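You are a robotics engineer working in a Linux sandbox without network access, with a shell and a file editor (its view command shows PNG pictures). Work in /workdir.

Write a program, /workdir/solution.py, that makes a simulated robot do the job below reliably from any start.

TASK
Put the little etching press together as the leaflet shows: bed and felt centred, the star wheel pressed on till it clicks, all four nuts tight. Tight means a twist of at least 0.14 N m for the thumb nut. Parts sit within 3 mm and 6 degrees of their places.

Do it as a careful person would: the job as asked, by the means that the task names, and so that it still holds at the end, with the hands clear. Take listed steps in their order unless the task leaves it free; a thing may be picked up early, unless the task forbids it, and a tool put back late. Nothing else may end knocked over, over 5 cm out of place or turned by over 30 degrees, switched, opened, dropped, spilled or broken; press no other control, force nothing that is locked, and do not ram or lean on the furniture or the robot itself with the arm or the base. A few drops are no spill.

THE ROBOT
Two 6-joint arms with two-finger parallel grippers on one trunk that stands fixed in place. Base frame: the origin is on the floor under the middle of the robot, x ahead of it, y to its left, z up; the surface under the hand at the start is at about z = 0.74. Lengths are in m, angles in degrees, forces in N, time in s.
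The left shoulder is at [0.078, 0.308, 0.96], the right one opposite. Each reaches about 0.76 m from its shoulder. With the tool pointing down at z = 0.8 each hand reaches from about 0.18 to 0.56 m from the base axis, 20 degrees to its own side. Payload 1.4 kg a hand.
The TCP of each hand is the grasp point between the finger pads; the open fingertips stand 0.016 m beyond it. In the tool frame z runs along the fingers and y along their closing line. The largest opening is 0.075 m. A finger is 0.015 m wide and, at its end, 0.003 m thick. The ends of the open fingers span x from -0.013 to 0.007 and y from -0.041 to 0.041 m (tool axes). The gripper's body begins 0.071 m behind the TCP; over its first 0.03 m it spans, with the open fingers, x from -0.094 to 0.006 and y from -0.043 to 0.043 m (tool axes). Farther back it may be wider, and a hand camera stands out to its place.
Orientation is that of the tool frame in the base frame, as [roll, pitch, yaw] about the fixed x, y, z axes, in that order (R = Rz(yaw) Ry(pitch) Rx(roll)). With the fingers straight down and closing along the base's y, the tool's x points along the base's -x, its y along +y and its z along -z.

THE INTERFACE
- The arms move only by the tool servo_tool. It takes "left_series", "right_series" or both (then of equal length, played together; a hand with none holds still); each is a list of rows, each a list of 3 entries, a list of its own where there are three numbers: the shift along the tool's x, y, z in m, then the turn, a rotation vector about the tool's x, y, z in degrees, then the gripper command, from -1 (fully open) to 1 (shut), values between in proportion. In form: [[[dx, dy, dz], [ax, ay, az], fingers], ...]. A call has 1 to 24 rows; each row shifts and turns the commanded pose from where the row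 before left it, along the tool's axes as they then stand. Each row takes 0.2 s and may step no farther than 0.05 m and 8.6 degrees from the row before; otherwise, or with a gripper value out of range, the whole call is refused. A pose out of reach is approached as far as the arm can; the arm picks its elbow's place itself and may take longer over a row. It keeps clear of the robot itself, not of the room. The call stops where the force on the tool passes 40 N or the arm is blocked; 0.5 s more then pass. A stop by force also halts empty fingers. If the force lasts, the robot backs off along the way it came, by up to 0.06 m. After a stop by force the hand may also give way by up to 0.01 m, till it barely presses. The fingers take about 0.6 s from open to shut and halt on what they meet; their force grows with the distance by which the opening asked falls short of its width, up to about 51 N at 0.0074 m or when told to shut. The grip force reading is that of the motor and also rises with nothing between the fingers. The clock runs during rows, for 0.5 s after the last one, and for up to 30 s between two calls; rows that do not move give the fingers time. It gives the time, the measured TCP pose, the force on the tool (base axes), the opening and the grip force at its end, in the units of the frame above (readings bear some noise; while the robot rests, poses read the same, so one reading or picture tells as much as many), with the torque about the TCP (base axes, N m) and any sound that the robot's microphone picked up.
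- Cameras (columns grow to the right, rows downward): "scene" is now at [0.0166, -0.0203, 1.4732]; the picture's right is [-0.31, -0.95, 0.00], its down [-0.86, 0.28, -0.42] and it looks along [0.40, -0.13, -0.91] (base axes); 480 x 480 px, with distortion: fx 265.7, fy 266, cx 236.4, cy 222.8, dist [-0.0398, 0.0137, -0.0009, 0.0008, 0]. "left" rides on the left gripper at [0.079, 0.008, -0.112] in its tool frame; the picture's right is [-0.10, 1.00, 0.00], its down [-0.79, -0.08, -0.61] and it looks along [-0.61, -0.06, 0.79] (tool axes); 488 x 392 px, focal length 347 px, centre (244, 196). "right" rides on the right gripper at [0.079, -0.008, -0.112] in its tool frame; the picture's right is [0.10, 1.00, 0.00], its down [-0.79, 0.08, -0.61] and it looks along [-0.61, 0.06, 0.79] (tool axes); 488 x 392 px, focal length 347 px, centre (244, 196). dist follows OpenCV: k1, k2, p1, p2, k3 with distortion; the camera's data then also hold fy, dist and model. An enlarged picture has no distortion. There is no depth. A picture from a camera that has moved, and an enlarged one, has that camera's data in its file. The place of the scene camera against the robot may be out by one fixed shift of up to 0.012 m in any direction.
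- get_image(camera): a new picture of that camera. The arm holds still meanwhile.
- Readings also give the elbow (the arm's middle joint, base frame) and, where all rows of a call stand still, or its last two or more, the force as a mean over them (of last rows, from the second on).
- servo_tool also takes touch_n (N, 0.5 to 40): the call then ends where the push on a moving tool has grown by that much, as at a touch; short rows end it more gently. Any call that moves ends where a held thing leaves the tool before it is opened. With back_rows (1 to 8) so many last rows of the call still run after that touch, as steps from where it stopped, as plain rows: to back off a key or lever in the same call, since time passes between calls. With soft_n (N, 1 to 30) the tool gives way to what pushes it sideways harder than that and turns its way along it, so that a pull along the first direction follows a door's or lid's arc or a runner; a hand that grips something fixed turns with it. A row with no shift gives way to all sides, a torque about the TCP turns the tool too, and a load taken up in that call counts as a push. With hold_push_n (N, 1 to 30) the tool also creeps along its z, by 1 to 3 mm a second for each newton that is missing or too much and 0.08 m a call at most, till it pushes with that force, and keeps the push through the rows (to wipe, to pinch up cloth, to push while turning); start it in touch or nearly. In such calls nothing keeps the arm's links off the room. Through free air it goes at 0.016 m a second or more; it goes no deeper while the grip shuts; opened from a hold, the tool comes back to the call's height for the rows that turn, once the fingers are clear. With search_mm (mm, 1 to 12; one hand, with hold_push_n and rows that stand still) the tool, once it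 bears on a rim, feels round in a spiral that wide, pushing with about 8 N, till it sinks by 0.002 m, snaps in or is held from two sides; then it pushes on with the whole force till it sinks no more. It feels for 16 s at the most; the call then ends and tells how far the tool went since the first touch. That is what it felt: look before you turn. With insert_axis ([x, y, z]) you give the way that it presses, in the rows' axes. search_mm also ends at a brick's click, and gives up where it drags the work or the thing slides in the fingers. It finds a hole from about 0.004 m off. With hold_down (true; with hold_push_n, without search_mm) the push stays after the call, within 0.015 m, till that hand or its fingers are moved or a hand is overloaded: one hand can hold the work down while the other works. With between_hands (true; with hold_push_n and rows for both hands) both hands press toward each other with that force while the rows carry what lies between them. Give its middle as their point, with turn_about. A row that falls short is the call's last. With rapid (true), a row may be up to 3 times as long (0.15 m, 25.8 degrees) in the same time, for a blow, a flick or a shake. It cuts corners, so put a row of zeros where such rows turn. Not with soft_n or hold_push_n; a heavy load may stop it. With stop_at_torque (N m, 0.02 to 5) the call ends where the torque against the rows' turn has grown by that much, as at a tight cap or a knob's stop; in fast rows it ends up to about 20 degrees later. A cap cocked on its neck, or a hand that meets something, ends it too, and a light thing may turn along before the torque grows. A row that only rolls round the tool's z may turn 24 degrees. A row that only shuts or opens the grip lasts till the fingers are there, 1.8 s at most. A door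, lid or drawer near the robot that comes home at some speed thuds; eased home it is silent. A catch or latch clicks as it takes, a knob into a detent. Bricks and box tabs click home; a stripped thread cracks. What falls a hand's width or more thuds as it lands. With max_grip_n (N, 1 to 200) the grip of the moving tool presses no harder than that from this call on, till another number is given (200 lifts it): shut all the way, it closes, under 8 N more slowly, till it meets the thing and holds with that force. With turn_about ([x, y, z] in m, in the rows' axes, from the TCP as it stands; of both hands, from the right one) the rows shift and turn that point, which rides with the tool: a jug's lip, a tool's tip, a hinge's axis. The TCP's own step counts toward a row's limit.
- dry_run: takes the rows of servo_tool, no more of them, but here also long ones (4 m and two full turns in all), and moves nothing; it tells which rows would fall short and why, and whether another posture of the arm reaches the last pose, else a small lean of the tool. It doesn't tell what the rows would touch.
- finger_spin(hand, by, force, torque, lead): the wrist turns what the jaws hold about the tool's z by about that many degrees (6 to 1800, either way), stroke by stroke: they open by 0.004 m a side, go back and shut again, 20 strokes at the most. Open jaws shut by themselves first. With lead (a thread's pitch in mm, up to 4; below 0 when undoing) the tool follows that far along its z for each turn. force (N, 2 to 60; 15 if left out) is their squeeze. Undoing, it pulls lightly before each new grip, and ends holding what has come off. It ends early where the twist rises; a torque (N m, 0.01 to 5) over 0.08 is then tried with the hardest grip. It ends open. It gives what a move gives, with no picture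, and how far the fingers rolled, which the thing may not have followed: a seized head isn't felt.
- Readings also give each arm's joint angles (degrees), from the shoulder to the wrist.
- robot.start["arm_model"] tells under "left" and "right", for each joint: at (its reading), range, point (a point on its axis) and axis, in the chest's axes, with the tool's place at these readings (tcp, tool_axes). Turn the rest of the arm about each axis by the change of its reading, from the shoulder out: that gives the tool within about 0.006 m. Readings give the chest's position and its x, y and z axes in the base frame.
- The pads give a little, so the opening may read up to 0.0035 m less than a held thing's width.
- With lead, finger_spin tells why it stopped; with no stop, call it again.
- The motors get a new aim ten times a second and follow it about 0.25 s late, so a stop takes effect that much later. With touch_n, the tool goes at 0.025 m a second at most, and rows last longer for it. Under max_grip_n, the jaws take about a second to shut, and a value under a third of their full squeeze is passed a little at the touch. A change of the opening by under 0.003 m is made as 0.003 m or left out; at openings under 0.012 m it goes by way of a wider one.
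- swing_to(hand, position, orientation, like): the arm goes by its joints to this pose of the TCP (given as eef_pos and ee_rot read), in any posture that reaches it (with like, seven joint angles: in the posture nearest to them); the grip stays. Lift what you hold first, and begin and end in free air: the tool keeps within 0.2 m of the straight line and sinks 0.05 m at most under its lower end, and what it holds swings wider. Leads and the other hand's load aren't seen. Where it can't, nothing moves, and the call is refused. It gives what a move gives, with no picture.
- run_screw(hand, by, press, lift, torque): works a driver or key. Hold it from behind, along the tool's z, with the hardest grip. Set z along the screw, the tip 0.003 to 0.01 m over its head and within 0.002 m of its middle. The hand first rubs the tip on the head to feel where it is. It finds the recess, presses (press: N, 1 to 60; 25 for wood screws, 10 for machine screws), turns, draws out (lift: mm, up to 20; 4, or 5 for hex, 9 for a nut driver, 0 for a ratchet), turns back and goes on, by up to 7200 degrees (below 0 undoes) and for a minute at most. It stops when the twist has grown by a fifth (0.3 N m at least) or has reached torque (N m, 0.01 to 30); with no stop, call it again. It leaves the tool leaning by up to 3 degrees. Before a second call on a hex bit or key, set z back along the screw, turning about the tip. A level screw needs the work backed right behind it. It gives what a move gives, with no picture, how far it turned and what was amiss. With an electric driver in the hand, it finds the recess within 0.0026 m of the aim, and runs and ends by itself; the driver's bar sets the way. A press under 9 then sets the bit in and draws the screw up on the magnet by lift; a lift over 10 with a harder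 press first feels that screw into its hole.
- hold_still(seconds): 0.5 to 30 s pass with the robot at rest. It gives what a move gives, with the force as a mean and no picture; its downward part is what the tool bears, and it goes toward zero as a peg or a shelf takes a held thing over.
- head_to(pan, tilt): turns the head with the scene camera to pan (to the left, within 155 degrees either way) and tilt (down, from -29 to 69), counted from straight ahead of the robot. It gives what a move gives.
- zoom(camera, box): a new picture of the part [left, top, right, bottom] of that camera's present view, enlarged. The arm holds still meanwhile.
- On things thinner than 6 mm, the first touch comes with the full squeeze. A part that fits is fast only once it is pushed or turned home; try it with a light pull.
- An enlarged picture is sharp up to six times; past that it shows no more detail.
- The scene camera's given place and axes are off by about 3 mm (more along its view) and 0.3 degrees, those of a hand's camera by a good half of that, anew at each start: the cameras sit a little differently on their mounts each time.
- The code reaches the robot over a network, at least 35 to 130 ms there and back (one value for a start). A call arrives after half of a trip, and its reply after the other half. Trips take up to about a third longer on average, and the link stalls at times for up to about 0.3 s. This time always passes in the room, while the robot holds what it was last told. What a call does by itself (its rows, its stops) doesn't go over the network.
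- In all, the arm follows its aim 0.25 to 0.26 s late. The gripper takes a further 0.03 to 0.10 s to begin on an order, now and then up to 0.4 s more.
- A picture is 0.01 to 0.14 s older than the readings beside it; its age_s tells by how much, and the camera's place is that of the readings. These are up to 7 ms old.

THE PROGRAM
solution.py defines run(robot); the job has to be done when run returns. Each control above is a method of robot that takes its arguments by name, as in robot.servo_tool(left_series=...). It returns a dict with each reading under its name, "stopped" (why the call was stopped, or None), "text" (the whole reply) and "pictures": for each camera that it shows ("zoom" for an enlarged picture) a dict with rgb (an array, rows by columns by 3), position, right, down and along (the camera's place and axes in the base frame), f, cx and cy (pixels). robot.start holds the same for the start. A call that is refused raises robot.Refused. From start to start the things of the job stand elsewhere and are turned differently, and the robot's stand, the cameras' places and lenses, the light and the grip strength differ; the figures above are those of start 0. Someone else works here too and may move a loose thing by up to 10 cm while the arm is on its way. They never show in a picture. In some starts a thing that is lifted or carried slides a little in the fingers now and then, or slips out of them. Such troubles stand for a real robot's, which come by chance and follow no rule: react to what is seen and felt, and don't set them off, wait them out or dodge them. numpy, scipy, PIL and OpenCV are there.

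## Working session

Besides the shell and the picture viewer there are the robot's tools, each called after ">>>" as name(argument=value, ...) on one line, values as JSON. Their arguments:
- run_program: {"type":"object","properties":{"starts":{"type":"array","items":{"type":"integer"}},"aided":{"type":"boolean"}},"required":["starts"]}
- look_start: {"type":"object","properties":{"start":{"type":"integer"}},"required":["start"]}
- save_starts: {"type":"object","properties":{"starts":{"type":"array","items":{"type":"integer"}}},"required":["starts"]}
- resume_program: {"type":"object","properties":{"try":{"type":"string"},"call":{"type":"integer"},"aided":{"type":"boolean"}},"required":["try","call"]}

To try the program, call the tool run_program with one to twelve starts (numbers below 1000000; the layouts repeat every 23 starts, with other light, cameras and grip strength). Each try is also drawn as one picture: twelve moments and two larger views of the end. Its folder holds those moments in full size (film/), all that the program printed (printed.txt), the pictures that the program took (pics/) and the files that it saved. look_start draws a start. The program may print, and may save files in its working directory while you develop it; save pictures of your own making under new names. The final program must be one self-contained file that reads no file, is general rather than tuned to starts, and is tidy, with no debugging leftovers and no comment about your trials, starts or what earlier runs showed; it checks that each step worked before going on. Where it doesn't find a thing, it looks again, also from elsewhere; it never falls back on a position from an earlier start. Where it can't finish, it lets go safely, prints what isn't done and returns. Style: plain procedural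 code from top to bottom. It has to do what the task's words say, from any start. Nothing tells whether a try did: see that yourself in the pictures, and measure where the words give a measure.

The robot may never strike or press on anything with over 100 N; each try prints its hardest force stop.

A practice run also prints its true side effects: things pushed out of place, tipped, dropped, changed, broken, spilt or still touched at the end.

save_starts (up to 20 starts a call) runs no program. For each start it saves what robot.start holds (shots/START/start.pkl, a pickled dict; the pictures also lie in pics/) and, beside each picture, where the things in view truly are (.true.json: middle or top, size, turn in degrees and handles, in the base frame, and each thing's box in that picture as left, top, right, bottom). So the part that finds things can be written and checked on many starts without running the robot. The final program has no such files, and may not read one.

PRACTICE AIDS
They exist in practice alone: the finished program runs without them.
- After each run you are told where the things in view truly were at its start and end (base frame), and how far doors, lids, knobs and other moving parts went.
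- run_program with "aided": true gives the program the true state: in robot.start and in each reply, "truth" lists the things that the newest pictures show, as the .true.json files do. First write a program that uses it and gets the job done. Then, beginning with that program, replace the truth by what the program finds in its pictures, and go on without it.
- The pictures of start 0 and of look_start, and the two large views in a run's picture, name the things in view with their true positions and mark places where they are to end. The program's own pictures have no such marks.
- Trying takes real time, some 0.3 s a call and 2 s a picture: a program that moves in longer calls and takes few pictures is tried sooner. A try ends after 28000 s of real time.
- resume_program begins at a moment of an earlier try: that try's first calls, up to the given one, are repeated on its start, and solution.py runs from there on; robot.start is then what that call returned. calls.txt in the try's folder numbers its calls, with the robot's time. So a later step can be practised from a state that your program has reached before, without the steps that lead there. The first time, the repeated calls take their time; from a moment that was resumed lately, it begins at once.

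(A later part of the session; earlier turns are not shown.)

```bash
cd /workdir; grep -vE "^\S+ \S+    (slide|see)" runs/030_start0/printed.txt | cut -c1-170 | tail -230
```

```text
[32 t66] [[13.03 13.03]
 [ 0.   35.59]] [array([ 450.24, -408.71,  740.  ]), array([432.09, 120.88, 740.  ])] []
[32 t66] checkpoint 
[32 t66] better_stances [array([344., -80.,   0.]), array([374., -80.,   0.])] 
[37 t106] arrive [ 2.2  2.2  3.8  0.3 -0.2 -0.1] lead [-0.28  0.39 -0.65  0.1  -0.85 -0.17] 
[39 t108] arrive [-0.3  0.  -1.8 -0.2 -0.   0.1] lead [-0.23  0.49 -0.62  0.01 -0.78 -0.18] 
[41 t111] grip nut right True cost 7.1 open 22.7 hold [ -1.   0.  16.  23. 178.  -0.] lean 1 
[48 t127]   STOP servo_tool stopped in row 6 (right hand): touch
[51 t130] put_down [ 432. -596.  747.    0.    0.   60.] 
[51 t130] better_stances [array([344., -80.,   0.]), array([374., -80.,   0.])] 
[59 t155] arrive [ 4.3  0.  -0.3  0.3 -0.1  0.4] lead [ 0.16  0.73 -0.57  0.13 -0.94 -0.32] 
[61 t157] arrive [-0.  -0.8  1.9 -0.4 -0.1  0. ] lead [ 0.14  0.6  -0.47 -0.09 -0.9  -0.4 ] 
[64 t162] grip base left True cost 6.0 open 17.9 hold [-78.  43.  51.  98.  98. -45.] lean 50 
[70 t173] arrive [-0.4 -0.7  1.9 -0.3  0.1  0. ] lead [-0.15  0.21 -0.03  0.03 -0.48 -0.41] 
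[72 t176] arrive [-0.2 -0.7 -0.5  0.1  0.2  0.2] lead [-0.2   0.27 -0.06  0.09 -0.55 -0.57] 
[75 t181] grip base right True cost 4.0 open 9.9 hold [ 76. -35.  56.   0. 180.   0.] lean 0 
[76 t183] together n 8 None [(array([-1.6, -7.4, 12. , -1.9,  0.5, -0.2]), array([  2.2,  -2.6, -13.5])), (array([-1.9, -6.4, 14.6, -1.3,  0.1, -0.1]), array([ -1.8,   2.
[77 t184] together n 5 None [(array([-2.6, -2.4,  2.2, -0.9,  1.1, -0.3]), array([  2.1,  -1.8, -10.9])), (array([-2.6, -2. ,  0.5, -0.2,  0.5, -0.1]), array([  1. ,   1.
[78 t188] together n 13 None [(array([ 1.5, -2.8,  0.6, -1. , -0.3,  0.4]), array([  1.7,  -6.5, -13.2])), (array([ 1.4,  0.4, -3. ,  0. , -0.5,  0.7]), array([ -2.8,   1
[79 t189] together n 4 None [(array([ 2.9, -3.9,  2.1, -0.9, -0.5,  0.1]), array([  1.2,  -4.1, -11.1])), (array([ 3.8,  0.2, -1.1,  0.1, -0.8,  0.6]), array([  5.3,   5.
[80 t192] together n 12 None [(array([ 4.1, -6.6,  3. , -1.6, -0. ,  0.2]), array([-4.6,  8.1,  7.7])), (array([ 0.9, -4.3, -0.5, -0.7, -0.1,  0.5]), array([-3. ,  3.8,  
[86 t198] haul miss [ 4.1 -6.3  0.  -0.   0.   0.2] cpu3
[86 t198] better_stances [] 
[86 t198] checkpoint base
[94 t222] arrive [ 1.8  2.3  2.6 -0.  -0.2  0.3] lead [ 0.14  0.3  -0.24 -0.1  -0.54 -0.45] 
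[96 t224] arrive [ 0.3 -0.6 -0.8 -0.   0.3 -0. ] lead [ 0.12  0.47 -0.47  0.08 -0.51 -0.46] 
[98 t228] grip cheek left True cost 1.5 open 32.3 hold [ 23.   6. 110. 110. 110. -30.] lean 30 
[103 t237] measure True cheek miss [   4.6   -7.1 -149.    -1.8   -0.8   -0.5] in hand [  50.  -23.   99. -110. -111.   29.] 
[104 t240] arrive [ 0.5 -2.9  2.5 -0.6  0.1 -0.1] lead [ 0.13  0.02 -0.67 -0.36  0.96  0.16] 
[106 t240] measure True cheek miss [   0.2   -4.9 -147.1   -0.8    0.2   -0. ] in hand [  50.  -23.   99. -110. -111.   29.] 
[107 t242] arrive [-0.6 -0.6 -1.9 -0.1  0.1  0.1] lead [ 0.09 -0.08 -0.27 -0.75  0.99  0.06] 
[109 t242] measure True cheek miss [  -0.8   -1.3 -144.7   -0.2    0.1    0.1] in hand [  50.  -23.   99. -110. -111.   29.] 
[110 t245] arrive [ 0.2 -0.   0.4  0.   0.   0. ] lead [ 0.1  -0.03 -0.4  -0.68  0.99  0.04] 
[110 t245] line_up miss [   0.2    0.  -142.1    0.     0.     0. ] 
[115 t254] measure True cheek miss [ 0.1  0.9 -0.8  0.8 -0.3  0.6] in hand [  50.  -23.   98. -109. -111.   29.] 
[115 t254] lower True drop 0.0 miss [ 0.1  0.9 -0.8  0.8 -0.3  0.6] 
[119 t258] measure True cheek miss [-0.7  0.  -0.6  0.   0.1  0.2] in hand  
[119 t258] release 0 [('cheek', array([-0.7,  0. , -0.6,  0. ,  0.1,  0.2]))] 
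[119 t258] checkpoint cheek
[125 t272] arrive [-0.1  3.6  0.9  0.3  0.2  0.5] lead [ 0.08  0.12  0.32 -0.08 -0.75 -0.45] 
[127 t274] arrive [-0.   0.1  1.3 -0.1  0.1  0.1] lead [ 0.1   0.12  0.16  0.1  -0.72 -0.51] 
[128 t275]   STOP servo_tool stopped in row 2 (left hand): touch
[129 t276] grip cheek left False cost 1.6 open 37.3 hold [-23.   6. 110. 110. 110. -30.] lean 31 
[129 t276] checkpoint cheek
[134 t282] arrive [0.1 2.9 0.5 0.2 0.3 0.4] lead [ 0.07  0.41 -0.11  0.16 -0.84 -0.45] 
[136 t284] arrive [-1.   0.3 -0.7 -0.  -0.2  0.1] lead [ 0.04  0.16  0.49 -0.27 -0.9  -0.5 ] 
[137 t286] arrive [-0.5  0.6  0.9 -0.  -0.1  0.1] lead [ 0.05  0.01  0.66 -0.33 -0.91 -0.52] 
[139 t290] grip cheek left True cost 1.6 open 32.3 hold [-23.   6. 110. 110. 110. -30.] lean 31 
[144 t303] measure True cheek miss [   2.4    0.2 -155.5    0.2   -0.4   -0.3] in hand [  49.   22.   97. -110. -110.   30.] 
[145 t306] arrive [ 1.1 -2.8  3.6 -0.8 -0.5 -0.2] lead [ 0.11 -0.35 -0.42 -0.83  0.84  0.41] 
[147 t306] measure True cheek miss [   3.6   -7.2 -142.    -1.5   -0.7   -0.2] in hand [  50.   22.   98. -110. -110.   30.] 
[148 t309] arrive [ 0.5 -1.3 -1.5  0.1 -0.1 -0. ] lead [ 0.06 -0.17 -0.6  -0.89  0.76  0.41] 
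[150 t309] measure True cheek miss [   1.4   -1.6 -143.1   -0.    -0.2   -0. ] in hand [  50.   22.   98. -110. -110.   30.] 
[151 t311] arrive [-0.   0.2 -1.9  0.1  0.   0.1] lead [ 0.07 -0.29 -0.32 -1.14  0.74  0.36] 
[151 t311] line_up miss [  -0.1    0.4 -144.5    0.1    0.     0.1] 
[153 t316]   STOP servo_tool stopped in row 5 (left hand): touch
[155 t316] measure True cheek miss [   1.5   -0.3 -119.9    0.5   -0.1    0.2] in hand [  50.   22.   97. -110. -110.   30.] 
[159 t326] measure True cheek miss [ 0.3  0.1 -1.8  0.1  0.3  0.3] in hand [  51.   22.   97. -110. -110.   30.] 
[159 t326] lower True drop 0.0 miss [ 0.3  0.1 -1.8  0.1  0.3  0.3] 
[163 t330] measure True cheek miss [-0.   1.  -1.3 -0.   0.2  0.6] in hand  
[163 t330] release 1 [('cheek', array([-0. ,  1. , -1.3, -0. ,  0.2,  0.6]))] 
[163 t330] checkpoint cheek
[172 t359] arrive [-3.1  1.1  0.2  0.   0.4  0.8] lead [ 0.12  0.25  0.39 -0.31 -0.85 -0.77] 
[174 t362] arrive [ 0.5  1.  -0.1  0.  -0.2 -0.1] lead [ 0.17  0.29  0.31 -0.35 -0.78 -0.68] 
[175 t364] arrive [-0.2  0.8  0.5  0.  -0.  -0. ] lead [ 0.21  0.3   0.23 -0.29 -0.78 -0.64] 
[177 t366] grip guide right True cost 7.4 open 12.5 hold [  0.  -1.  15. 127. 127.  -0.] lean 2 
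[182 t377] measure True guide miss [ -4.2  -2.3 -28.7   0.    0.    0.8] in hand [  1.   1.  16. 125. 126.   2.] 
[183 t380] arrive [-1.5  1.5  2.5  0.2 -0.   0.8] lead [ 0.12 -0.22  0.7  -0.56  0.56 -0.81] 
[185 t380] measure True guide miss [ -2.2  -0.2 -20.6   0.3   0.    0.2] in hand [  1.   1.  16. 125. 126.   2.] 
[186 t384] arrive [-1.  -0.  -0.2 -0.   0.  -0.1] lead [ 0.14 -0.31  0.92 -0.64  0.55 -0.72] 
[188 t384] measure True guide miss [ -1.7  -0.1 -16.1   0.1   0.    0.1] in hand [  1.   1.  16. 126. 126.   2.] 
[189 t387] arrive [ 2.2  1.6  0.6  0.1 -0.4 -0. ] lead [ 0.16 -0.08  0.54 -0.59  0.63 -0.66] 
[190 t389] arrive [-0.6  0.5 -0.6 -0.1  0.1 -0.3] lead [ 0.2   0.01  0.45 -0.52  0.63 -0.49] 
[190 t389] line_up miss [ -0.6   0.5 -17.1  -0.1   0.   -0.3] 
[194 t393] measure True guide miss [-0.6  1.1 -0.5  1.1  0.  -0.9] in hand [  1.   1.  16. 127. 125.   1.] 
[194 t393] lower True drop 0.0 miss [-0.6  1.1 -0.5  1.1  0.  -0.9] 
[198 t397] measure True guide miss [-0.6  1.  -0.9  1.8  0.   0.7] in hand  
[198 t397] release 0 [('guide', array([-0.6,  1. , -0.9,  1.8,  0. ,  0.7]))] 
[198 t397] checkpoint guide
[206 t419] arrive [ 3.  -6.8  0.2 -0.7 -0.2 -0.2] lead [-0.58  1.06 -1.18 -0.31 -0.15 -0.46] 
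[208 t421] arrive [ 0.3  0.2  0.9 -0.3  0.1  0.3] lead [-0.5   1.02 -1.18 -0.24  0.   -0.49] 
[210 t423] grip guide left True cost 7.1 open 12.2 hold [  0.  -1.  15. 127. 127.  -0.] lean 1 
[215 t433] measure True guide miss [  2.6  -8.7 -29.   -1.    0.   -0.9] in hand [ -1.  -1.  18. 127. 126.   3.] 
[216 t436] arrive [ 1.1 -3.9  2.2 -0.8 -0.3 -0. ] lead [-0.28  0.21 -0.21 -0.76 -0.59 -0.5 ] 
[218 t436] measure True guide miss [ -1.   -1.9 -19.3  -0.8   0.    0.3] in hand [ -2.  -1.  18. 127. 126.   3.] 
[219 t440] arrive [ 0.5 -1.1  0.1 -0.   0.1  0.3] lead [-0.24  0.43 -0.58 -0.55 -0.53 -0.65] 
[221 t440] measure True guide miss [ -0.1  -4.  -15.6  -0.2   0.   -0.3] in hand [ -1.  -1.  19. 127. 126.   3.] 
[222 t443] arrive [ 0.7 -0.3  0.6 -0.3  0.2 -0. ] lead [-0.15  0.32 -0.5  -0.63 -0.37 -0.55] 
[223 t445] arrive [ 0.1  0.1  0.1  0.4 -0.2 -0.3] lead [-0.21  0.47 -0.68 -0.45 -0.52 -0.43] 
[223 t445] line_up miss [  0.2   0.3 -16.4   0.4   0.   -0.3] 
[224 t446]   STOP servo_tool stopped in row 3 (left hand): touch
[226 t446] measure True guide miss [  6.2  -2.  -13.3  -0.1   0.   -0.9] in hand [ -1.  -1.  19. 127. 127.   2.] 
[226 t446] lower False drop 0.0 miss [  6.2  -2.  -13.3  -0.1   0.   -0.9] 
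[228 t451] arrive [ 0.3  0.6 -1.1 -0.1  0.2 -0.1] lead [-0.09  0.52 -0.41 -0.73 -0.26 -0.37] 
[230 t451] measure True guide miss [ -5.6   1.8 -23.5  -0.    0.    0.9] in hand [ -1.  -2.  19. 126. 127.   2.] 
[231 t454] arrive [-0.3  0.  -0.4 -0.  -0.2  0.2] lead [-0.14  0.48 -0.32 -0.84 -0.36 -0.49] 
[233 t454] measure True guide miss [  0.3  -0.6 -15.6  -0.2   0.   -0. ] in hand [ -1.  -2.  20. 126. 127.   3.] 
[234 t457] arrive [-0.2  0.7  1.2  0.1 -0.2  0.1] lead [-0.18  0.37 -0.3  -0.76 -0.48 -0.57] 
[234 t457] line_up miss [ -0.2   0.7 -15.3   0.1   0.    0.1] 
[238 t461] measure True guide miss [-0.3 -0.7 -0.2 -0.9  0.   0. ] in hand [ -1.  -2.  19. 127. 127.   2.] 
[238 t461] lower True drop 0.0 miss [-0.3 -0.7 -0.2 -0.9  0.   0. ] 
[242 t465] measure True guide miss [ 0.  -0.6 -0.9 -2.6  0.  -0.3] in hand  
[242 t465] release 1 [('guide', array([ 0. , -0.6, -0.9, -2.6,  0. , -0.3]))] 
[242 t465] checkpoint guide
[248 t488] grip drive right False cost 21.2 open 47.5 hold [  0.   8.   9. 104. 104. -38.] lean 39 
[248 t488] checkpoint drive
[271 t508] arrive [ 1.7  0.6  1.6  0.4 -0.1 -0. ] lead [-0.31  0.45 -0.21 -0.2  -0.98 -0.4 ] 
[273 t510] arrive [ 1.   0.2  1.8 -0.5 -0.1  0.3] lead [-0.15  0.33 -0.3  -0.08 -0.73 -0.41] 
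[274 t512] arrive [-0.3 -0.4  0.2 -0.1  0.   0. ] lead [-0.15  0.3  -0.27 -0.06 -0.67 -0.45] 
[276 t516] grip drive right True cost 17.4 open 29.4 hold [   0.  -11.   12. -122.  122.   11.] lean 10 
[281 t525] measure True drive miss [ -5.2  -2.3 -97.7   1.6   0.   -0.5] in hand [ -11.    1.   17.  121. -120.   -9.] 
[282 t528] arrive [ 0.2 -1.1  6.2  0.3  0.2 -0.4] lead [-0.16  0.08 -0.58  0.71 -0.87  0.4 ] 
[284 t528] measure True drive miss [ -2.1   0.4 -89.3   0.5   0.   -0.5] in hand [ -10.    1.   15.  121. -120.   -9.] 
[285 t531] arrive [-0.9 -0.9 -0.4  0.   0.3 -0.1] lead [-0.21  0.04 -0.44  0.74 -0.97  0.38] 
[287 t531] measure True drive miss [ -1.8  -1.2 -88.4  -0.    0.   -0.1] in hand [  -9.    1.   15.  121. -120.   -9.] 
[288 t535] arrive [-0.3 -0.3 -0.8  0.  -0.1 -0.1] lead [-0.2  -0.04 -0.22  0.55 -0.98  0.42] 
[288 t535] line_up miss [ -0.3  -0.2 -89.3   0.    0.   -0.1] 
[292 t540] measure True drive miss [  0.4   0.3 -33.5   0.4   0.   -0.3] in hand [  -9.    1.   15.  120. -120.   -9.] 
[292 t540] lower True drop 34.0 miss [  0.4   0.3 -33.5   0.4   0.   -0.3] 
[296 t545] measure True drive miss [ 0.2 -1.5  0.1 -0.2  0.  -0. ] in hand  
[296 t545] release 0 [('drive', array([ 0.2, -1.5,  0.1, -0.2,  0. , -0. ]))] 
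[296 t545] checkpoint drive
[302 t562] arrive [ 4.5 -0.4  1.  -0.2 -0.7  0.1] lead [ 0.2   0.64  0.08 -1.31 -0.67 -0.01] 
[304 t564] arrive [-0.  -0.2  0.6  0.1  0.2  0.1] lead [ 0.17  0.58 -0.08 -0.97 -0.73 -0.09] 
[306 t568] grip wheel right True cost 5.0 open 20.8 hold [ -5.   5.  31.  54. 131. -20.] lean 40 
[311 t578] measure True wheel miss [ 5.7 33.5  1.5  1.2  0.  -0.9] in hand [  13.    1.   27.  -54. -131.   19.] 
[312 t582] arrive [ 2.2 -0.   1.9  0.6  0.2 -0.3] lead [ 0.06 -0.3  -0.16 -0.04 -1.07  0.46] 
[314 t582] measure True wheel miss [ 3.8 21.2  1.8  0.5  0.   0.3] in hand [  13.    1.   25.  -54. -131.   19.] 
[315 t585] arrive [ 0.1 -0.   0.6  0.2 -0.2 -0.1] lead [ 0.03 -0.36 -0.02 -0.2  -1.17  0.46] 
[317 t585] measure True wheel miss [-0.7 15.8  1.   0.2  0.  -0.2] in hand [  13.    1.   24.  -54. -131.   19.] 
[318 t589] arrive [-0.2  1.  -0.1  0.   0.2  0.1] lead [ 0.15 -0.31 -0.07 -0.13 -1.19  0.54] 
[318 t589] line_up miss [-0.2 16.5 -0.   0.   0.   0.1] 
[319 t591]   STOP servo_tool stopped in row 6 (right hand): touch
[321 t591] measure True wheel miss [ 1.4 10.2  1.2  0.1  0.   0.2] in hand [  13.    1.   24.  -54. -131.   19.] 
[321 t591] lower False drop 0.0 miss [ 1.4 10.2  1.2  0.1  0.   0.2] 
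[323 t596] arrive [ 1.9 -0.8  4.1  1.2  0.  -0.3] lead [-0.28 -0.36 -0.62  0.77 -2.41  0.08] 
[325 t596] measure True wheel miss [ 2.7 20.9  5.6  1.3  0.  -0.4] in hand [  13.    1.   24.  -54. -131.   19.] 
[326 t600] arrive [ 0.5  1.   0.3  0.4  0.2 -0.1] lead [-0.22 -0.25 -0.71  0.77 -2.6   0.2 ] 
[328 t600] measure True wheel miss [ 1.  16.1  0.6  0.3  0.   0. ] in hand [  13.    1.   24.  -54. -131.   19.] 
[329 t603] arrive [-1.9  1.  -0.3  0.   0.3 -0.1] lead [-0.13 -0.37 -0.39  0.48 -2.63  0.42] 
[330 t605] arrive [ 0.8 -1.2  1.2 -0.2 -0.   0. ] lead [-0.22 -0.48 -0.52  0.81 -2.54  0.28] 
[331 t607] arrive [ 1.1  0.6 -0.5 -0.2  0.1  0.1] lead [-0.12 -0.42 -0.69  0.87 -2.46  0.4 ] 
[332 t610] arrive [0.2 0.2 0.9 0.  0.  0.1] lead [-0.09 -0.48 -0.75  1.04 -2.47  0.36] 
[332 t610] line_up miss [ 0.1 15.7  0.9  0.   0.   0.1] 
[333 t611]   STOP servo_tool stopped in row 6 (right hand): touch
[335 t611] measure True wheel miss [ 1.1 10.4  1.   0.1  0.   0.4] in hand [  13.    1.   24.  -54. -131.   19.] 
[335 t611] lower False drop 0.0 miss [ 1.1 10.4  1.   0.1  0.   0.4] 
[339 t626] measure True wheel miss [-1.1 21.2 -2.1 -0.1  0.   0.7] in hand [  13.    1.   24.  -54. -131.   19.] 
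[342 t640] arrive [ 1.3 -1.7  3.1  1.2  0.  -0.4] lead [-0.73 -0.32 -1.09  1.82 -3.69 -0.29] 
[344 t640] measure True wheel miss [ 0.7 20.6  5.   1.3  0.  -0.7] in hand [  13.    1.   24.  -54. -131.   19.] 
[345 t643] arrive [ 0.7 -0.6  0.9  0.3 -0.1  0.2] lead [-0.82 -0.26 -1.28  2.1  -3.81 -0.57] 
[347 t643] measure True wheel miss [ 1.  14.8  0.8  0.2  0.   0.1] in hand [  13.    1.   24.  -54. -131.   19.] 
[348 t646] arrive [0.7 0.3 1.8 0.1 0.1 0.2] lead [-0.78 -0.33 -1.48  2.51 -3.86 -0.65] 
[349 t649] arrive [ 0.3 -0.1 -0.5 -0.2  0.1 -0.2] lead [-0.76 -0.35 -1.41  2.33 -3.77 -0.47] 
[349 t649] line_up miss [ 0.3 15.4 -0.6 -0.2  0.  -0.2] 
[350 t650]   STOP servo_tool stopped in row 6 (right hand): touch
[352 t650] measure True wheel miss [ 2.  10.3  0.9 -0.1  0.   0. ] in hand [  13.    1.   24.  -54. -131.   19.] 
[352 t650] lower False drop 0.0 miss [ 2.  10.3  0.9 -0.1  0.   0. ] 
[354 t655] arrive [ 2.7  1.1  4.5  1.1 -0.3 -0.4] lead [-0.78 -0.64 -1.52  2.26 -5.01 -0.02] 
[356 t655] measure True wheel miss [ 3.3 22.6  5.4  1.1  0.  -0.5] in hand [  13.    1.   24.  -54. -131.   19.] 
[357 t658] arrive [ 1.1  0.6  1.   0.3 -0.3 -0.1] lead [-0.75 -0.66 -1.5   2.06 -5.2   0.05] 
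[359 t658] measure True wheel miss [ 3.3 15.7  1.6  0.4  0.  -0.1] in hand [  13.    1.   24.  -54. -131.   19.] 
[360 t662] arrive [-0.9 -1.2 -0.9 -0.4  0.1  0. ] lead [-0.83 -0.68 -1.43  2.18 -5.01 -0.06] 
[361 t664] arrive [-0.6 -1.  -0.5 -0.2 -0.1 -0.2] lead [-0.92 -0.75 -1.26  2.   -4.93 -0.05] 
[361 t664] line_up miss [ 0.8 14.5 -0.6 -0.2  0.  -0.2] 
[362 t666]   STOP servo_tool stopped in row 6 (right hand): touch
[364 t666] measure True wheel miss [ 3.2 10.4  0.2 -0.1  0.  -0. ] in hand [  13.    1.   24.  -54. -131.   19.] 
[364 t666] lower False drop 0.0 miss [ 3.2 10.4  0.2 -0.1  0.  -0. ] 
[366 t670] arrive [ 2.5  2.8  3.1  1.  -0.  -0.4] lead [-0.59 -0.86 -1.31  1.49 -6.14  0.96] 
[368 t670] measure True wheel miss [ 3.2 24.2  4.1  1.1  0.  -0.5] in hand [  12.    1.   24.  -54. -131.   19.] 
[369 t673] arrive [ 1.  -1.   0.7  0.4 -0.5 -0.1] lead [-0.74 -0.84 -1.28  1.33 -6.33  0.8 ] 
[371 t673] measure True wheel miss [ 0.7 14.1  2.   0.3  0.  -0.1] in hand [  12.    1.   24.  -54. -131.   19.] 
[372 t677] arrive [ 0.2 -0.6  0.9  0.1 -0.1 -0.3] lead [-0.81 -0.99 -1.1   1.17 -6.41  0.9 ] 
[373 t679] arrive [ 0.5 -1.3 -0.2 -0.1  0.  -0. ] lead [-0.92 -0.94 -1.2   1.32 -6.36  0.76] 
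[373 t679] line_up miss [-0.5 14.2  0.5 -0.1  0.  -0. ] 
[374 t681]   STOP servo_tool stopped in row 6 (right hand): touch
[376 t681] measure True wheel miss [ 1.1 10.5  1.5 -0.1  0.   0.1] in hand [  12.    1.   24.  -54. -131.   19.] 
[376 t681] lower False drop 0.0 miss [ 1.1 10.5  1.5 -0.1  0.   0.1] 
[378 t686] arrive [ 0.9 -1.5  3.7  1.2 -0.1 -0.4] lead [-1.54 -1.05 -1.27  1.82 -7.54  0.31] 
[380 t686] measure True wheel miss [ 1.9 19.7  4.7  1.2  0.  -0.5] in hand [  12.    1.   24.  -54. -131.   19.] 
[381 t689] arrive [ 1.  -0.5  0.4  0.1 -0.1  0.1] lead [-1.59 -0.96 -1.47  2.06 -7.6   0.1 ] 
[383 t689] measure True wheel miss [ 1.9 14.6 -0.7  0.1  0.   0.2] in hand [  12.    1.   24.  -54. -131.   19.] 
[384 t692] arrive [ 0.5 -0.5 -1.1  0.1  0.   0.1] lead [-1.65 -0.73 -1.63  2.14 -7.64 -0.07] 
[385 t694] arrive [ 0.7  0.8  0.5 -0.   0.4 -0. ] lead [-1.55 -0.73 -1.78  2.32 -7.62  0.11] 
[385 t694] line_up miss [ 1.1 16.3 -0.8 -0.   0.  -0. ] 
[386 t696]   STOP servo_tool stopped in row 7 (right hand): touch
[388 t696] measure True wheel miss [ 2.9 10.5  0.4 -0.   0.   0.1] in hand [  12.    1.   24.  -54. -131.   19.] 
[388 t696] lower False drop 0.0 miss [ 2.9 10.5  0.4 -0.   0.   0.1] 
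[390 t701] arrive [ 1.8 -0.7  3.6  1.2  0.3 -0.3] lead [-1.98 -0.55 -2.45  3.4  -8.78 -0.28] 
[392 t701] measure True wheel miss [ 2.9 20.7  4.6  1.2  0.  -0.2] in hand [  12.    1.   24.  -54. -131.   19.] 
[393 t704] arrive [ 0.6  0.4  1.1  0.3 -0.3 -0.1] lead [-1.98 -0.61 -2.33  3.17 -8.97 -0.21] 
[395 t704] measure True wheel miss [ 1.4 15.5  2.6  0.3  0.  -0.1] in hand [  12.    1.   24.  -54. -131.   19.] 
[396 t708] arrive [ 0.1  0.1  0.5  0.  -0.1  0.2] lead [-1.96 -0.62 -2.42  3.33 -8.98 -0.33] 
[396 t708] line_up miss [ 0.4 15.6  1.8  0.   0.   0.2] 
[397 t710]   STOP servo_tool stopped in row 6 (right hand): touch
[399 t710] measure True wheel miss [ 1.2 10.5  3.   0.1  0.   0.4] in hand [  12.    1.   24.  -54. -131.   19.] 
[399 t710] lower False drop 0.0 miss [ 1.2 10.5  3.   0.1  0.   0.4] 
[401 t715] arrive [ 0.9  0.4  3.3  1.4  0.  -0.1] lead [ -2.22  -0.35  -2.75   3.88 -10.34  -0.76] 
[403 t715] measure True wheel miss [ 1.8 21.9  4.2  1.4  0.  -0.1] in hand [  12.    1.   24.  -54. -131.   19.] 
[404 t718] arrive [ 1.1  0.8  1.3  0.1 -0.1  0.1] lead [ -2.13  -0.41  -2.85   3.94 -10.42  -0.7 ] 
[406 t718] measure True wheel miss [ 0.6 15.8  0.7  0.1  0.   0.1] in hand [  12.    1.   24.  -54. -131.   19.] 
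[407 t722] arrive [ 0.5  0.4  1.2 -0.1  0.1 -0.1] lead [ -2.07  -0.6   -2.8    3.98 -10.38  -0.51] 
[408 t724] arrive [ 0.3 -1.  -0.  -0.1 -0.2 -0. ] lead [ -2.16  -0.61  -2.8    3.98 -10.35  -0.65] 
[408 t724] line_up miss [-0.7 14.5 -0.8 -0.1  0.  -0. ] 
[409 t727]   STOP servo_tool stopped in row 11 (right hand): touch
[411 t727] measure True wheel miss [-0.2  0.1  0.7 -0.6  0.   0.2] in hand [  12.    1.   24.  -54. -131.   19.] 
[411 t727] lower True drop 0.0 miss [-0.2  0.1  0.7 -0.6  0.   0.2] 
[412 t731] push_in None (12,) F [ -1.35 -13.58   5.1 ] T [0.09 0.02 0.23] miss [-0.5 -2.3  0.7 -0.2  0.   0. ] 
[414 t731] measure True wheel miss [-0.  -1.5  0.2 -0.2  0.   0.1] in hand [  13.    1.   23.  -54. -131.   19.] 
[415 t734] push_in None (18,) F [ -2.18 -18.97   6.43] T [ 0.09 -0.02  0.23] miss [-0.8 -1.5  0.1 -0.2  0.   0.1] 
[417 t734] measure True wheel miss [-0.4 -0.7  0.7 -0.1  0.   0.3] in hand [  13.    1.   23.  -54. -131.   19.] 
[418 t738]   TEXT servo_tool heard: snap
[418 t738] push_in None (24,) F [ -2.22 -24.86   9.02] T [0.06 0.06 0.32] miss [-0.7 -2.   0.1 -0.1  0.   0.3] 
[420 t738] measure True wheel miss [-0.3 -1.7  0.3 -0.2  0.   0.2] in hand [  13.    1.   23.  -54. -131.   19.] 
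[421 t742] push_in None (30,) F [ -2.28 -29.56  11.26] T [0.   0.05 0.38] miss [-0.8 -6.4  0.2 -0.1  0.   0.3] 
[423 t742] measure True wheel miss [-0.4 -1.8  0.1 -0.2  0.   0.2] in hand [  13.    1.   23.  -54. -131.   19.] 
Traceback (most recent call last):
  File "solution.py", line 2579, in run
    advance(kind);save(kind)
    ~~~~~~~^^^^^^
  File "solution.py", line 2387, in advance
    press_home(*fetched)
    ~~~~~~~~~~^^^^^^^^^^
  File "solution.py", line 2408, in press_home
    raise Trouble('the wheel does not click')
<run_path>.Trouble: the wheel does not click
```

```bash
cd /workdir; cat src/10_geometry.py src/20_parts.py src/30_arm.py
```

```text
"""Put the little etching press together.

Every part has a model made of convex pieces. The models' edges are fitted to the pictures, and one Kalman
filter keeps the poses of all parts together with the errors of both arms and of all cameras. Grasps and paths
are planned against the same models. Lengths are in mm and angles in degrees, except in the calls to the robot.
"""
import functools
import itertools

import cv2
import numpy as np
from scipy.sparse.csgraph import shortest_path
from scipy.spatial import ConvexHull
from scipy.spatial.transform import Rotation

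cv2.setNumThreads(1)
RAD = np.pi / 180
X, Y, Z = np.eye(3)


class Record:
    """Just some named values."""

    def __init__(self, **values):
        self.__dict__.update(values)


class Trouble(Exception):
    """A step did not work out."""


# ---------------------------------------------------------------- poses

def norm(v):
    return np.linalg.norm(v, axis=-1)


def unit(v):
    v = np.asarray(v, float)
    return v / np.maximum(norm(v), 1e-12)[..., None]


def shift(v):
    """The pose (or poses) of a pure translation."""
    v = np.asarray(v, float)
    T = np.zeros(v.shape[:-1] + (4, 4)) + np.eye(4)
    T[..., :3, 3] = v
    return T


def turn(axis, angle=1.0):
    """The pose (or poses) of a pure rotation by the rotation vector axis * angle."""
    v = np.asarray(angle, float)[..., None] * np.asarray(axis, float)
    T = shift(np.zeros(v.shape))
    T[..., :3, :3] = Rotation.from_rotvec(v.reshape(-1, 3), degrees=True).as_matrix().reshape(v.shape + (3,))
    return T


def frame(origin, x, y, z):
    T = shift(origin + 0 * x + 0 * y + 0 * z)
    T[..., :3, 0], T[..., :3, 1], T[..., :3, 2] = x, y, z
    return T


def inverse(T):
    back = np.zeros(T.shape) + np.eye(4)
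    back[..., :3, :3] = np.swapaxes(T[..., :3, :3], -1, -2)
    back[..., :3, 3:] = -back[..., :3, :3] @ T[..., :3, 3:]
    return back


def apply(T, points):
    """Points (n by 3) carried by a pose, or by each of many poses."""
    return points @ np.swapaxes(T[..., :3, :3], -1, -2) + T[..., None, :3, 3]


def spot(T, point=(0, 0, 0)):
    """Where a point given in a frame lies."""
    return T[..., :3, :3] @ np.asarray(point, float) + T[..., :3, 3]


def nudge(T, step):
    """A pose shifted by step[:3] and turned about its own origin by step[3:], both in the outer axes."""
    moved = turn(step[..., 3:]) @ T
    moved[..., :3, 3] = T[..., :3, 3] + step[..., :3]
    return moved


def between(A, B):
    """The step that nudges pose A to pose B."""
    rotation = Rotation.from_matrix(B[..., :3, :3] @ np.swapaxes(A[..., :3, :3], -1, -2))
    return np.concatenate([B[..., :3, 3] - A[..., :3, 3], rotation.as_rotvec(degrees=True)], axis=-1)


def angle_between(a, b):
    return np.arccos(np.clip((unit(a) * unit(b)).sum(-1), -1, 1)) / RAD


def swing(a, b):
    """The shortest rotation vector that takes direction a to direction b."""
    return unit(np.cross(a, b)) * angle_between(a, b)[..., None]


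def across(d):
    """Two unit vectors at right angles to d."""
    a = unit(np.cross(d, Z if abs(d[2]) < 0.9 else X))
    return a, np.cross(d, a)


# ---------------------------------------------------------------- shapes

def prism(outline, low, high, axis=2):
    order = ([2, 0, 1], [0, 2, 1], [0, 1, 2])[axis]
    A, B = (np.array([[a, b, c] for a, b in outline], float)[:, order] for c in (low, high))
    return loft(A, B)


def loft(A, B):
    """The convex piece between two polygons with matching corners."""
    A, B = np.asarray(A, float), np.asarray(B, float)
    lines = [(P[i - 1], P[i]) for P in (A, B) for i in range(len(P))] + list(zip(A, B))
    return dict(lines=lines, ribs=lines, corners=np.r_[A, B])


def box(x0, x1, y0, y1, z0, z1):
    return prism([(x0, y0), (x1, y0), (x1, y1), (x0, y1)], z0, z1)


def circle(centre, axis, radius, count):
    """Points round a circle, and its tangents there."""
    a, b = across(axis)
    t = np.arange(count)[:, None] * 2 * np.pi / count
    return centre + radius * (a * np.cos(t) + b * np.sin(t)), b * np.cos(t) - a * np.sin(t)


def rod(a, b, radius):
    a, b = np.array(a, float), np.array(b, float)
    axis, count = unit(b - a), 6 if radius < 5 else 12
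    A, B = (circle(end, axis, radius, count)[0] for end in (a, b))
    return dict(rods=[(a, b, radius)], rings=[(a, axis, radius), (b, axis, radius)], corners=np.r_[A, B],
                ribs=list(zip(A, B))[::2 if radius < 8 else 1])


def ring(centre, axis, radius):
    """The rim of a hole."""
    return dict(rings=[(np.array(centre, float), axis, radius)])


def ball(centre, radius):
    centre = np.array(centre, float)
    return dict(balls=[(centre, radius)], corners=np.concatenate([circle(centre, d, radius, 8)[0] for d in (X, Y, Z)]))


def along(a, b, step):
    count = max(1, round(norm(b - a) / step))
    return a + (b - a) * ((np.arange(count) + 0.5) / count)[:, None]


def make_shape(pieces, step=1.0):
    """Gather what is needed to draw a shape's edges (sampled every step) and to measure distances to it."""
    def gather(key):
        return [item for piece in pieces for item in piece.get(key, [])]

    edges = [(along(a, b, step), unit(b - a)) for a, b in gather('lines')]
    edges += [circle(c, d, r, max(10, round(2 * np.pi * r / step))) for c, d, r in gather('rings')]
    hulls = [ConvexHull(piece['corners']).equations for piece in pieces if 'corners' in piece]
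    hulls = [planes[np.unique(planes.round(4) + 0, axis=0, return_index=True)[1]] for planes in hulls]
    corners = np.unique(np.array(gather('corners')).round(3), axis=0)
    probes = np.concatenate([corners] + [along(a, b, 5) for a, b in gather('ribs')])
    return Record(points=np.concatenate([p for p, _ in edges]), step=step,
                  tangents=np.concatenate([d + 0 * p for p, d in edges]), rods=gather('rods'), balls=gather('balls'),
                  hulls=hulls, planes=np.concatenate(hulls), starts=np.cumsum([0] + [len(h) for h in hulls[:-1]]),
                  solids=[piece['corners'] for piece in pieces if 'corners' in piece], corners=corners,
                  probes=probes, low=corners.min(0), high=corners.max(0), radius=norm(corners).max())


def outline(shape, eye):
    """Points and tangents of all edges of a shape, with the contours of its round pieces as seen from eye."""
    points, tangents = [shape.points], [shape.tangents]
    for a, b, radius in shape.rods:
        axis = unit(b - a)
        to_eye = eye - a - axis * ((eye - a) @ axis)
        k, out = min(radius / max(norm(to_eye), 1e-6), 0.99), unit(to_eye)
        for side in (1, -1):
            offset = radius * (out * k + side * np.cross(axis, out) * np.sqrt(1 - k * k))
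            points.append(along(a, b, shape.step) + offset)
            tangents.append(axis + 0 * points[-1])
    for centre, radius in shape.balls:
        p, t = circle(centre, unit(eye - centre), radius, round(2 * np.pi * radius / shape.step))
        points.append(p)
        tangents.append(t)
    return np.concatenate(points), np.concatenate(tangents)


def hidden(shape, points, eye, slack=0.12):
    """Whether the shape, shrunk by slack, lies between eye and each point."""
    planes = shape.planes
    at_eye = planes[:, :3] @ eye + planes[:, 3] + slack
    fall = at_eye - (points @ planes[:, :3].T + planes[:, 3] + slack)
    cut = at_eye / np.where(np.abs(fall) < 1e-9, 1e-9, fall)
    entering = fall > -1e-9
    enter = np.maximum.reduceat(np.where(entering, cut, 0), shape.starts, axis=1)
    leave = np.minimum.reduceat(np.where(entering, 1, cut), shape.starts, axis=1)
    return (np.maximum(enter, 0) < np.minimum(leave, 1)).any(1)


def gap(shape, points, most=30.0):
    """The distance of points from a shape (below 0 inside it), up to most."""
    result = np.full(points.shape[:-1], most)
    near = ((points > shape.low - most) & (points < shape.high + most)).all(-1)
    if near.any():
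        close = points[near].T
        result[near] = np.min([(h[:, :3] @ close + h[:, 3:]).max(0) for h in shape.hulls], axis=0).clip(max=most)
    return result


# ---------------------------------------------------------------- the parts

TABLE = 740.0
BOARD = 9.0
SLEEPER = 8.0
FEET = 4.0
ROD_TOP = 151.0
SIGNS = (1, -1)
RODS = [(28 * sx, 38 * sy) for sx in SIGNS for sy in SIGNS]


def base_pieces():
    """Origin under the middle of the plate, which stands on feet; the red mark is on the side of -y."""
    pieces = [box(-104.5, 104.5, -50.2, 50.2, 0, 12), box(-30, 30, -52, -50.2, 2.5, 10.5)]
    pieces += [dict(corners=box(-98, 98, -46, 46, -FEET, 0)['corners'])]
    pieces += [rod([x, y, 12], [x, y, ROD_TOP - 0.5], 2.73) for x, y in RODS]
    for x, y in itertools.product((78, -78), (35, -35)):
        pieces.append(box(x - 8.5, x + 8.5, y - 4.9, y + 4.9, 12, 58.5))
        for s in SIGNS:
            prong = [(x + s * 3.5, 58.5), (x + s * 8.5, 58.5), (x + s * 8.5, 68), (x + s * 5.5, 68), (x + s * 3.5, 65)]
            pieces.append(prism(prong, y - 4.9, y + 4.9, axis=1))
    return pieces


def cheek_pieces():
    pieces = [box(-6.5, 6.5, -8, 8, 0, 35)]
    for s in SIGNS:
        column = [(s * 6.5, 0), (s * 39, 0), (s * 39, 112), (s * 8.5, 112), (s * 6.5, 109)]
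        pieces += [prism(column, -8, 8, axis=1), ring([s * 28, 0, 112], Z, 3.4), ring([s * 28, 0, 0], Z, 3.4)]
    return pieces


def roller_pieces(*lengths):
    return [rod([0, a, 0], [0, b, 0], radius) for a, b, radius in lengths]


def wheel_pieces():
    """Origin at the mouth of the hub's hole."""
    pieces = [rod([0, 0, 0], [0, 0, 32], 11)]
    for d in (X, Y, -X, -Y):
        pieces += [rod(10.7 * d + 16 * Z, 41 * d + 16 * Z, 3), ball(46 * d + 16 * Z, 6)]
    return pieces


def block_pieces():
    return [box(-6, 6, -8, 8, -14, 14), box(-10, 10, 8.7, 11.5, -4, 14), box(-10, 10, -11.5, -8.7, -4, 14)]


def bridge_pieces():
    return [box(-39, 39, -8, 8, -5, 5)] + [ring([x, 0, z], Z, 3.4) for x in (28, -28) for z in (5, -5)]


def nut_pieces():
    """A twelve-sided head over a round collar."""
    corners = [(12 * np.cos(a), 12 * np.sin(a)) for a in np.arange(12) * 30 * RAD]
    head = prism(corners, -3, 7)
    head.update(lines=head['lines'][:24], rods=[(-3 * Z, 7 * Z, 11.85)])
    return [head, rod(-7 * Z, -3 * Z, 7), ring([0, 0, 7], Z, 3.1), ring([0, 0, -7], Z, 3.1)]


SHAPES = dict(
    base=make_shape(base_pieces(), 2),
    cheek=make_shape(cheek_pieces(), 1.5),
    guide=make_shape(roller_pieces((-29, 29, 7), (-41, -29, 3), (29, 41, 3))),
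    drive=make_shape(roller_pieces((-29, 29, 15), (-58, -29, 6), (29, 47, 6), (-70, -58, 4))),
    wheel=make_shape(wheel_pieces()),
    bed=make_shape([box(-100, 100, -28, 28, -5, 5)], 1.5),
    felt=make_shape([box(-70, 70, -27, 27, -2.5, 2.5)], 1.5),
    top=make_shape(roller_pieces((-29, 29, 15), (-47, -29, 6), (29, 47, 6))),
    block=make_shape(block_pieces(), 0.7),
    bridge=make_shape(bridge_pieces()),
    nut=make_shape(nut_pieces(), 0.7))

SWEPT_WHEEL = make_shape([rod([0, 0, 0], [0, 0, 32], 11), rod([0, 0, 10], [0, 0, 22], 53)], 20)
PLATE = [box(-105, 105, -52, 52, -3, 70), box(-42, 42, -52, 52, 0, 156)]
FOOTPRINTS = [make_shape(PLATE, 50), make_shape(PLATE + [box(-22, 22, -82, -52, 1, 105), box(-53, 53, -90, -52, 12, 95)], 50)]

# The places of the parts in the frame of the base.
SEATS = dict(
    cheek=[shift([0, y, 12]) for y in (38, -38)],
    guide=[shift([x, 0, 62]) for x in (78, -78)],
    drive=[shift([0, 0, 54])],
    wheel=[shift([0, -58, 54]) @ turn(X, 90)],
    bed=[shift([0, 0, 74])],
    felt=[shift([0, 0, 81.5])],
    top=[shift([0, 0, 99])],
    block=[shift([0, y, 119]) for y in (38, -38)],
    bridge=[shift([0, y, 138]) for y in (38, -38)],
    nut=[shift([x, y, 150]) for x, y in RODS])

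# Height of a finger along the tool's z, its extent in x there and its thickness.
FINGER = [(16, -5, 7, 3), (6, -14, 7.4, 5.5), (-12, -27, 8, 10.5), (-30, -42, 9, 17), (-44, -60, 9.5, 22),
          (-55, -94, 10, 30), (-68, -94, 10, 30)]
WIDEST = 75.0
PINCH = np.array([-2, 0, 8.])


@functools.cache
def gripper_shape(opening, with_camera=True):
    """The gripper in the tool's frame, for an opening in whole mm."""
    pieces = [box(-94, 19, -50, 50, -88, -68), box(-88, -68, -15, 15, -109, -88),
              rod([-44, 0, -88], [-44, 0, -200], 31)]
    if with_camera:
        pieces += [box(-13, 80, -14, 14, -128, -108), box(72, 107, -26, 26, -141, -115)]
    for s in SIGNS:
        inner = s * opening / 2
        slices = [[(x0, inner, z), (x1, inner, z), (x1, inner + s * t, z), (x0, inner + s * t, z)]
                  for z, x0, x1, t in FINGER]
        pieces += [loft(a, b) for a, b in zip(slices, slices[1:])]
    return make_shape(pieces, 20)


# ---------------------------------------------------------------- the arms' geometry

SHOULDER = np.array([60, 300, 960.])
UPPER_ARM, FOREARM, WRIST, HAND = 264, np.array([-60, 0, 245.]), 74, np.array([44, 0, 166.2])
STRAIGHT = np.arctan2(-FOREARM[0], FOREARM[2]) / RAD
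LOWEST = np.array([-100, -88, STRAIGHT, -88, -88, -118])
HIGHEST = np.array([100, 118, 170, 88, 88, 118])
JOINT_AXES = np.array([Z, Y, Y, Y, X, Z])


def links(arm, u):
    """The frames of the six joints and of the tool for joint angles u."""
    offsets = [SHOULDER * [1, arm.side, 1], 20 * X, UPPER_ARM * Z, FOREARM, WRIST * Z, 0 * Z]
    T, frames = np.eye(4), []
    for j, offset in enumerate(offsets):
        T = T @ shift(offset) @ turn(JOINT_AXES[j], u[..., j])
        frames.append(T)
    return frames + [T @ shift(HAND)]


def forward(arm, u):
    return links(arm, u)[-1]


def solve(arm, T):
    """The joint angles for tool poses; the elbow's angle falls below STRAIGHT where the pose is too far."""
    w = spot(T, -HAND) - SHOULDER * [1, arm.side, 1]
    heading = np.arctan2(w[..., 1], w[..., 0]) / RAD
    M = turn(Z, -heading) @ T
    pitch = np.arctan2(M[..., 0, 2], M[..., 2, 2])
    out = np.hypot(w[..., 0], w[..., 1]) - 20 - WRIST * np.sin(pitch)
    up = w[..., 2] - WRIST * np.cos(pitch)
    forearm = norm(FOREARM)
    cosine = (out ** 2 + up ** 2 - UPPER_ARM ** 2 - forearm ** 2) / (2 * UPPER_ARM * forearm)
    bend = np.arccos(np.clip(cosine, -1, 1))
    shoulder = (np.arctan2(out, up) - np.arctan2(forearm * np.sin(bend), UPPER_ARM + forearm * np.cos(bend))) / RAD
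    elbow = STRAIGHT + bend / RAD - 100 * np.maximum(cosine - 1, 0)
    return np.stack([heading, shoulder, elbow, (pitch / RAD - shoulder - elbow + 180) % 360 - 180,
                     np.arcsin(np.clip(-M[..., 1, 2], -1, 1)) / RAD, np.arctan2(M[..., 1, 0], M[..., 1, 1]) / RAD], -1)


def gravity_load(arm, u):
    """Roughly the torque (N m) that the arm's own weight puts on each joint."""
    frames = links(arm, u)
    at = [spot(T) for T in frames]
    weights = [(1, 12, (at[1] + at[2]) / 2), (2, 9, (at[2] + at[3]) / 2), (3, 4.5, spot(frames[3], [-40, 0, 52])),
               (4, 4, at[4]), (5, 6.5, spot(frames[6], [-44, 0, -90]))]
    torques = [sum((np.cross(centre - at[j], -weight * Z) * (frames[j][..., :3, :3] @ JOINT_AXES[j])).sum(-1)
                   for link, weight, centre in weights if link >= j) for j in range(6)]
    return np.stack(torques, -1) / 1000


LIMBS = [(1, make_shape([rod([0, 0, -60], [0, 0, UPPER_ARM + 30], 48)], 50)),
         (2, make_shape([rod([-50, 0, -20], FOREARM + 30 * Z, 48)], 50)),
         (3, make_shape([rod([-25, 0, -30], [-25, 0, WRIST + 25], 52)], 50))]


def limbs(arm, u):
    """The shapes of the upper arm, forearm and wrist, with their poses."""
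    frames = links(arm, u)
    return [(shape, frames[j]) for j, shape in LIMBS]
```

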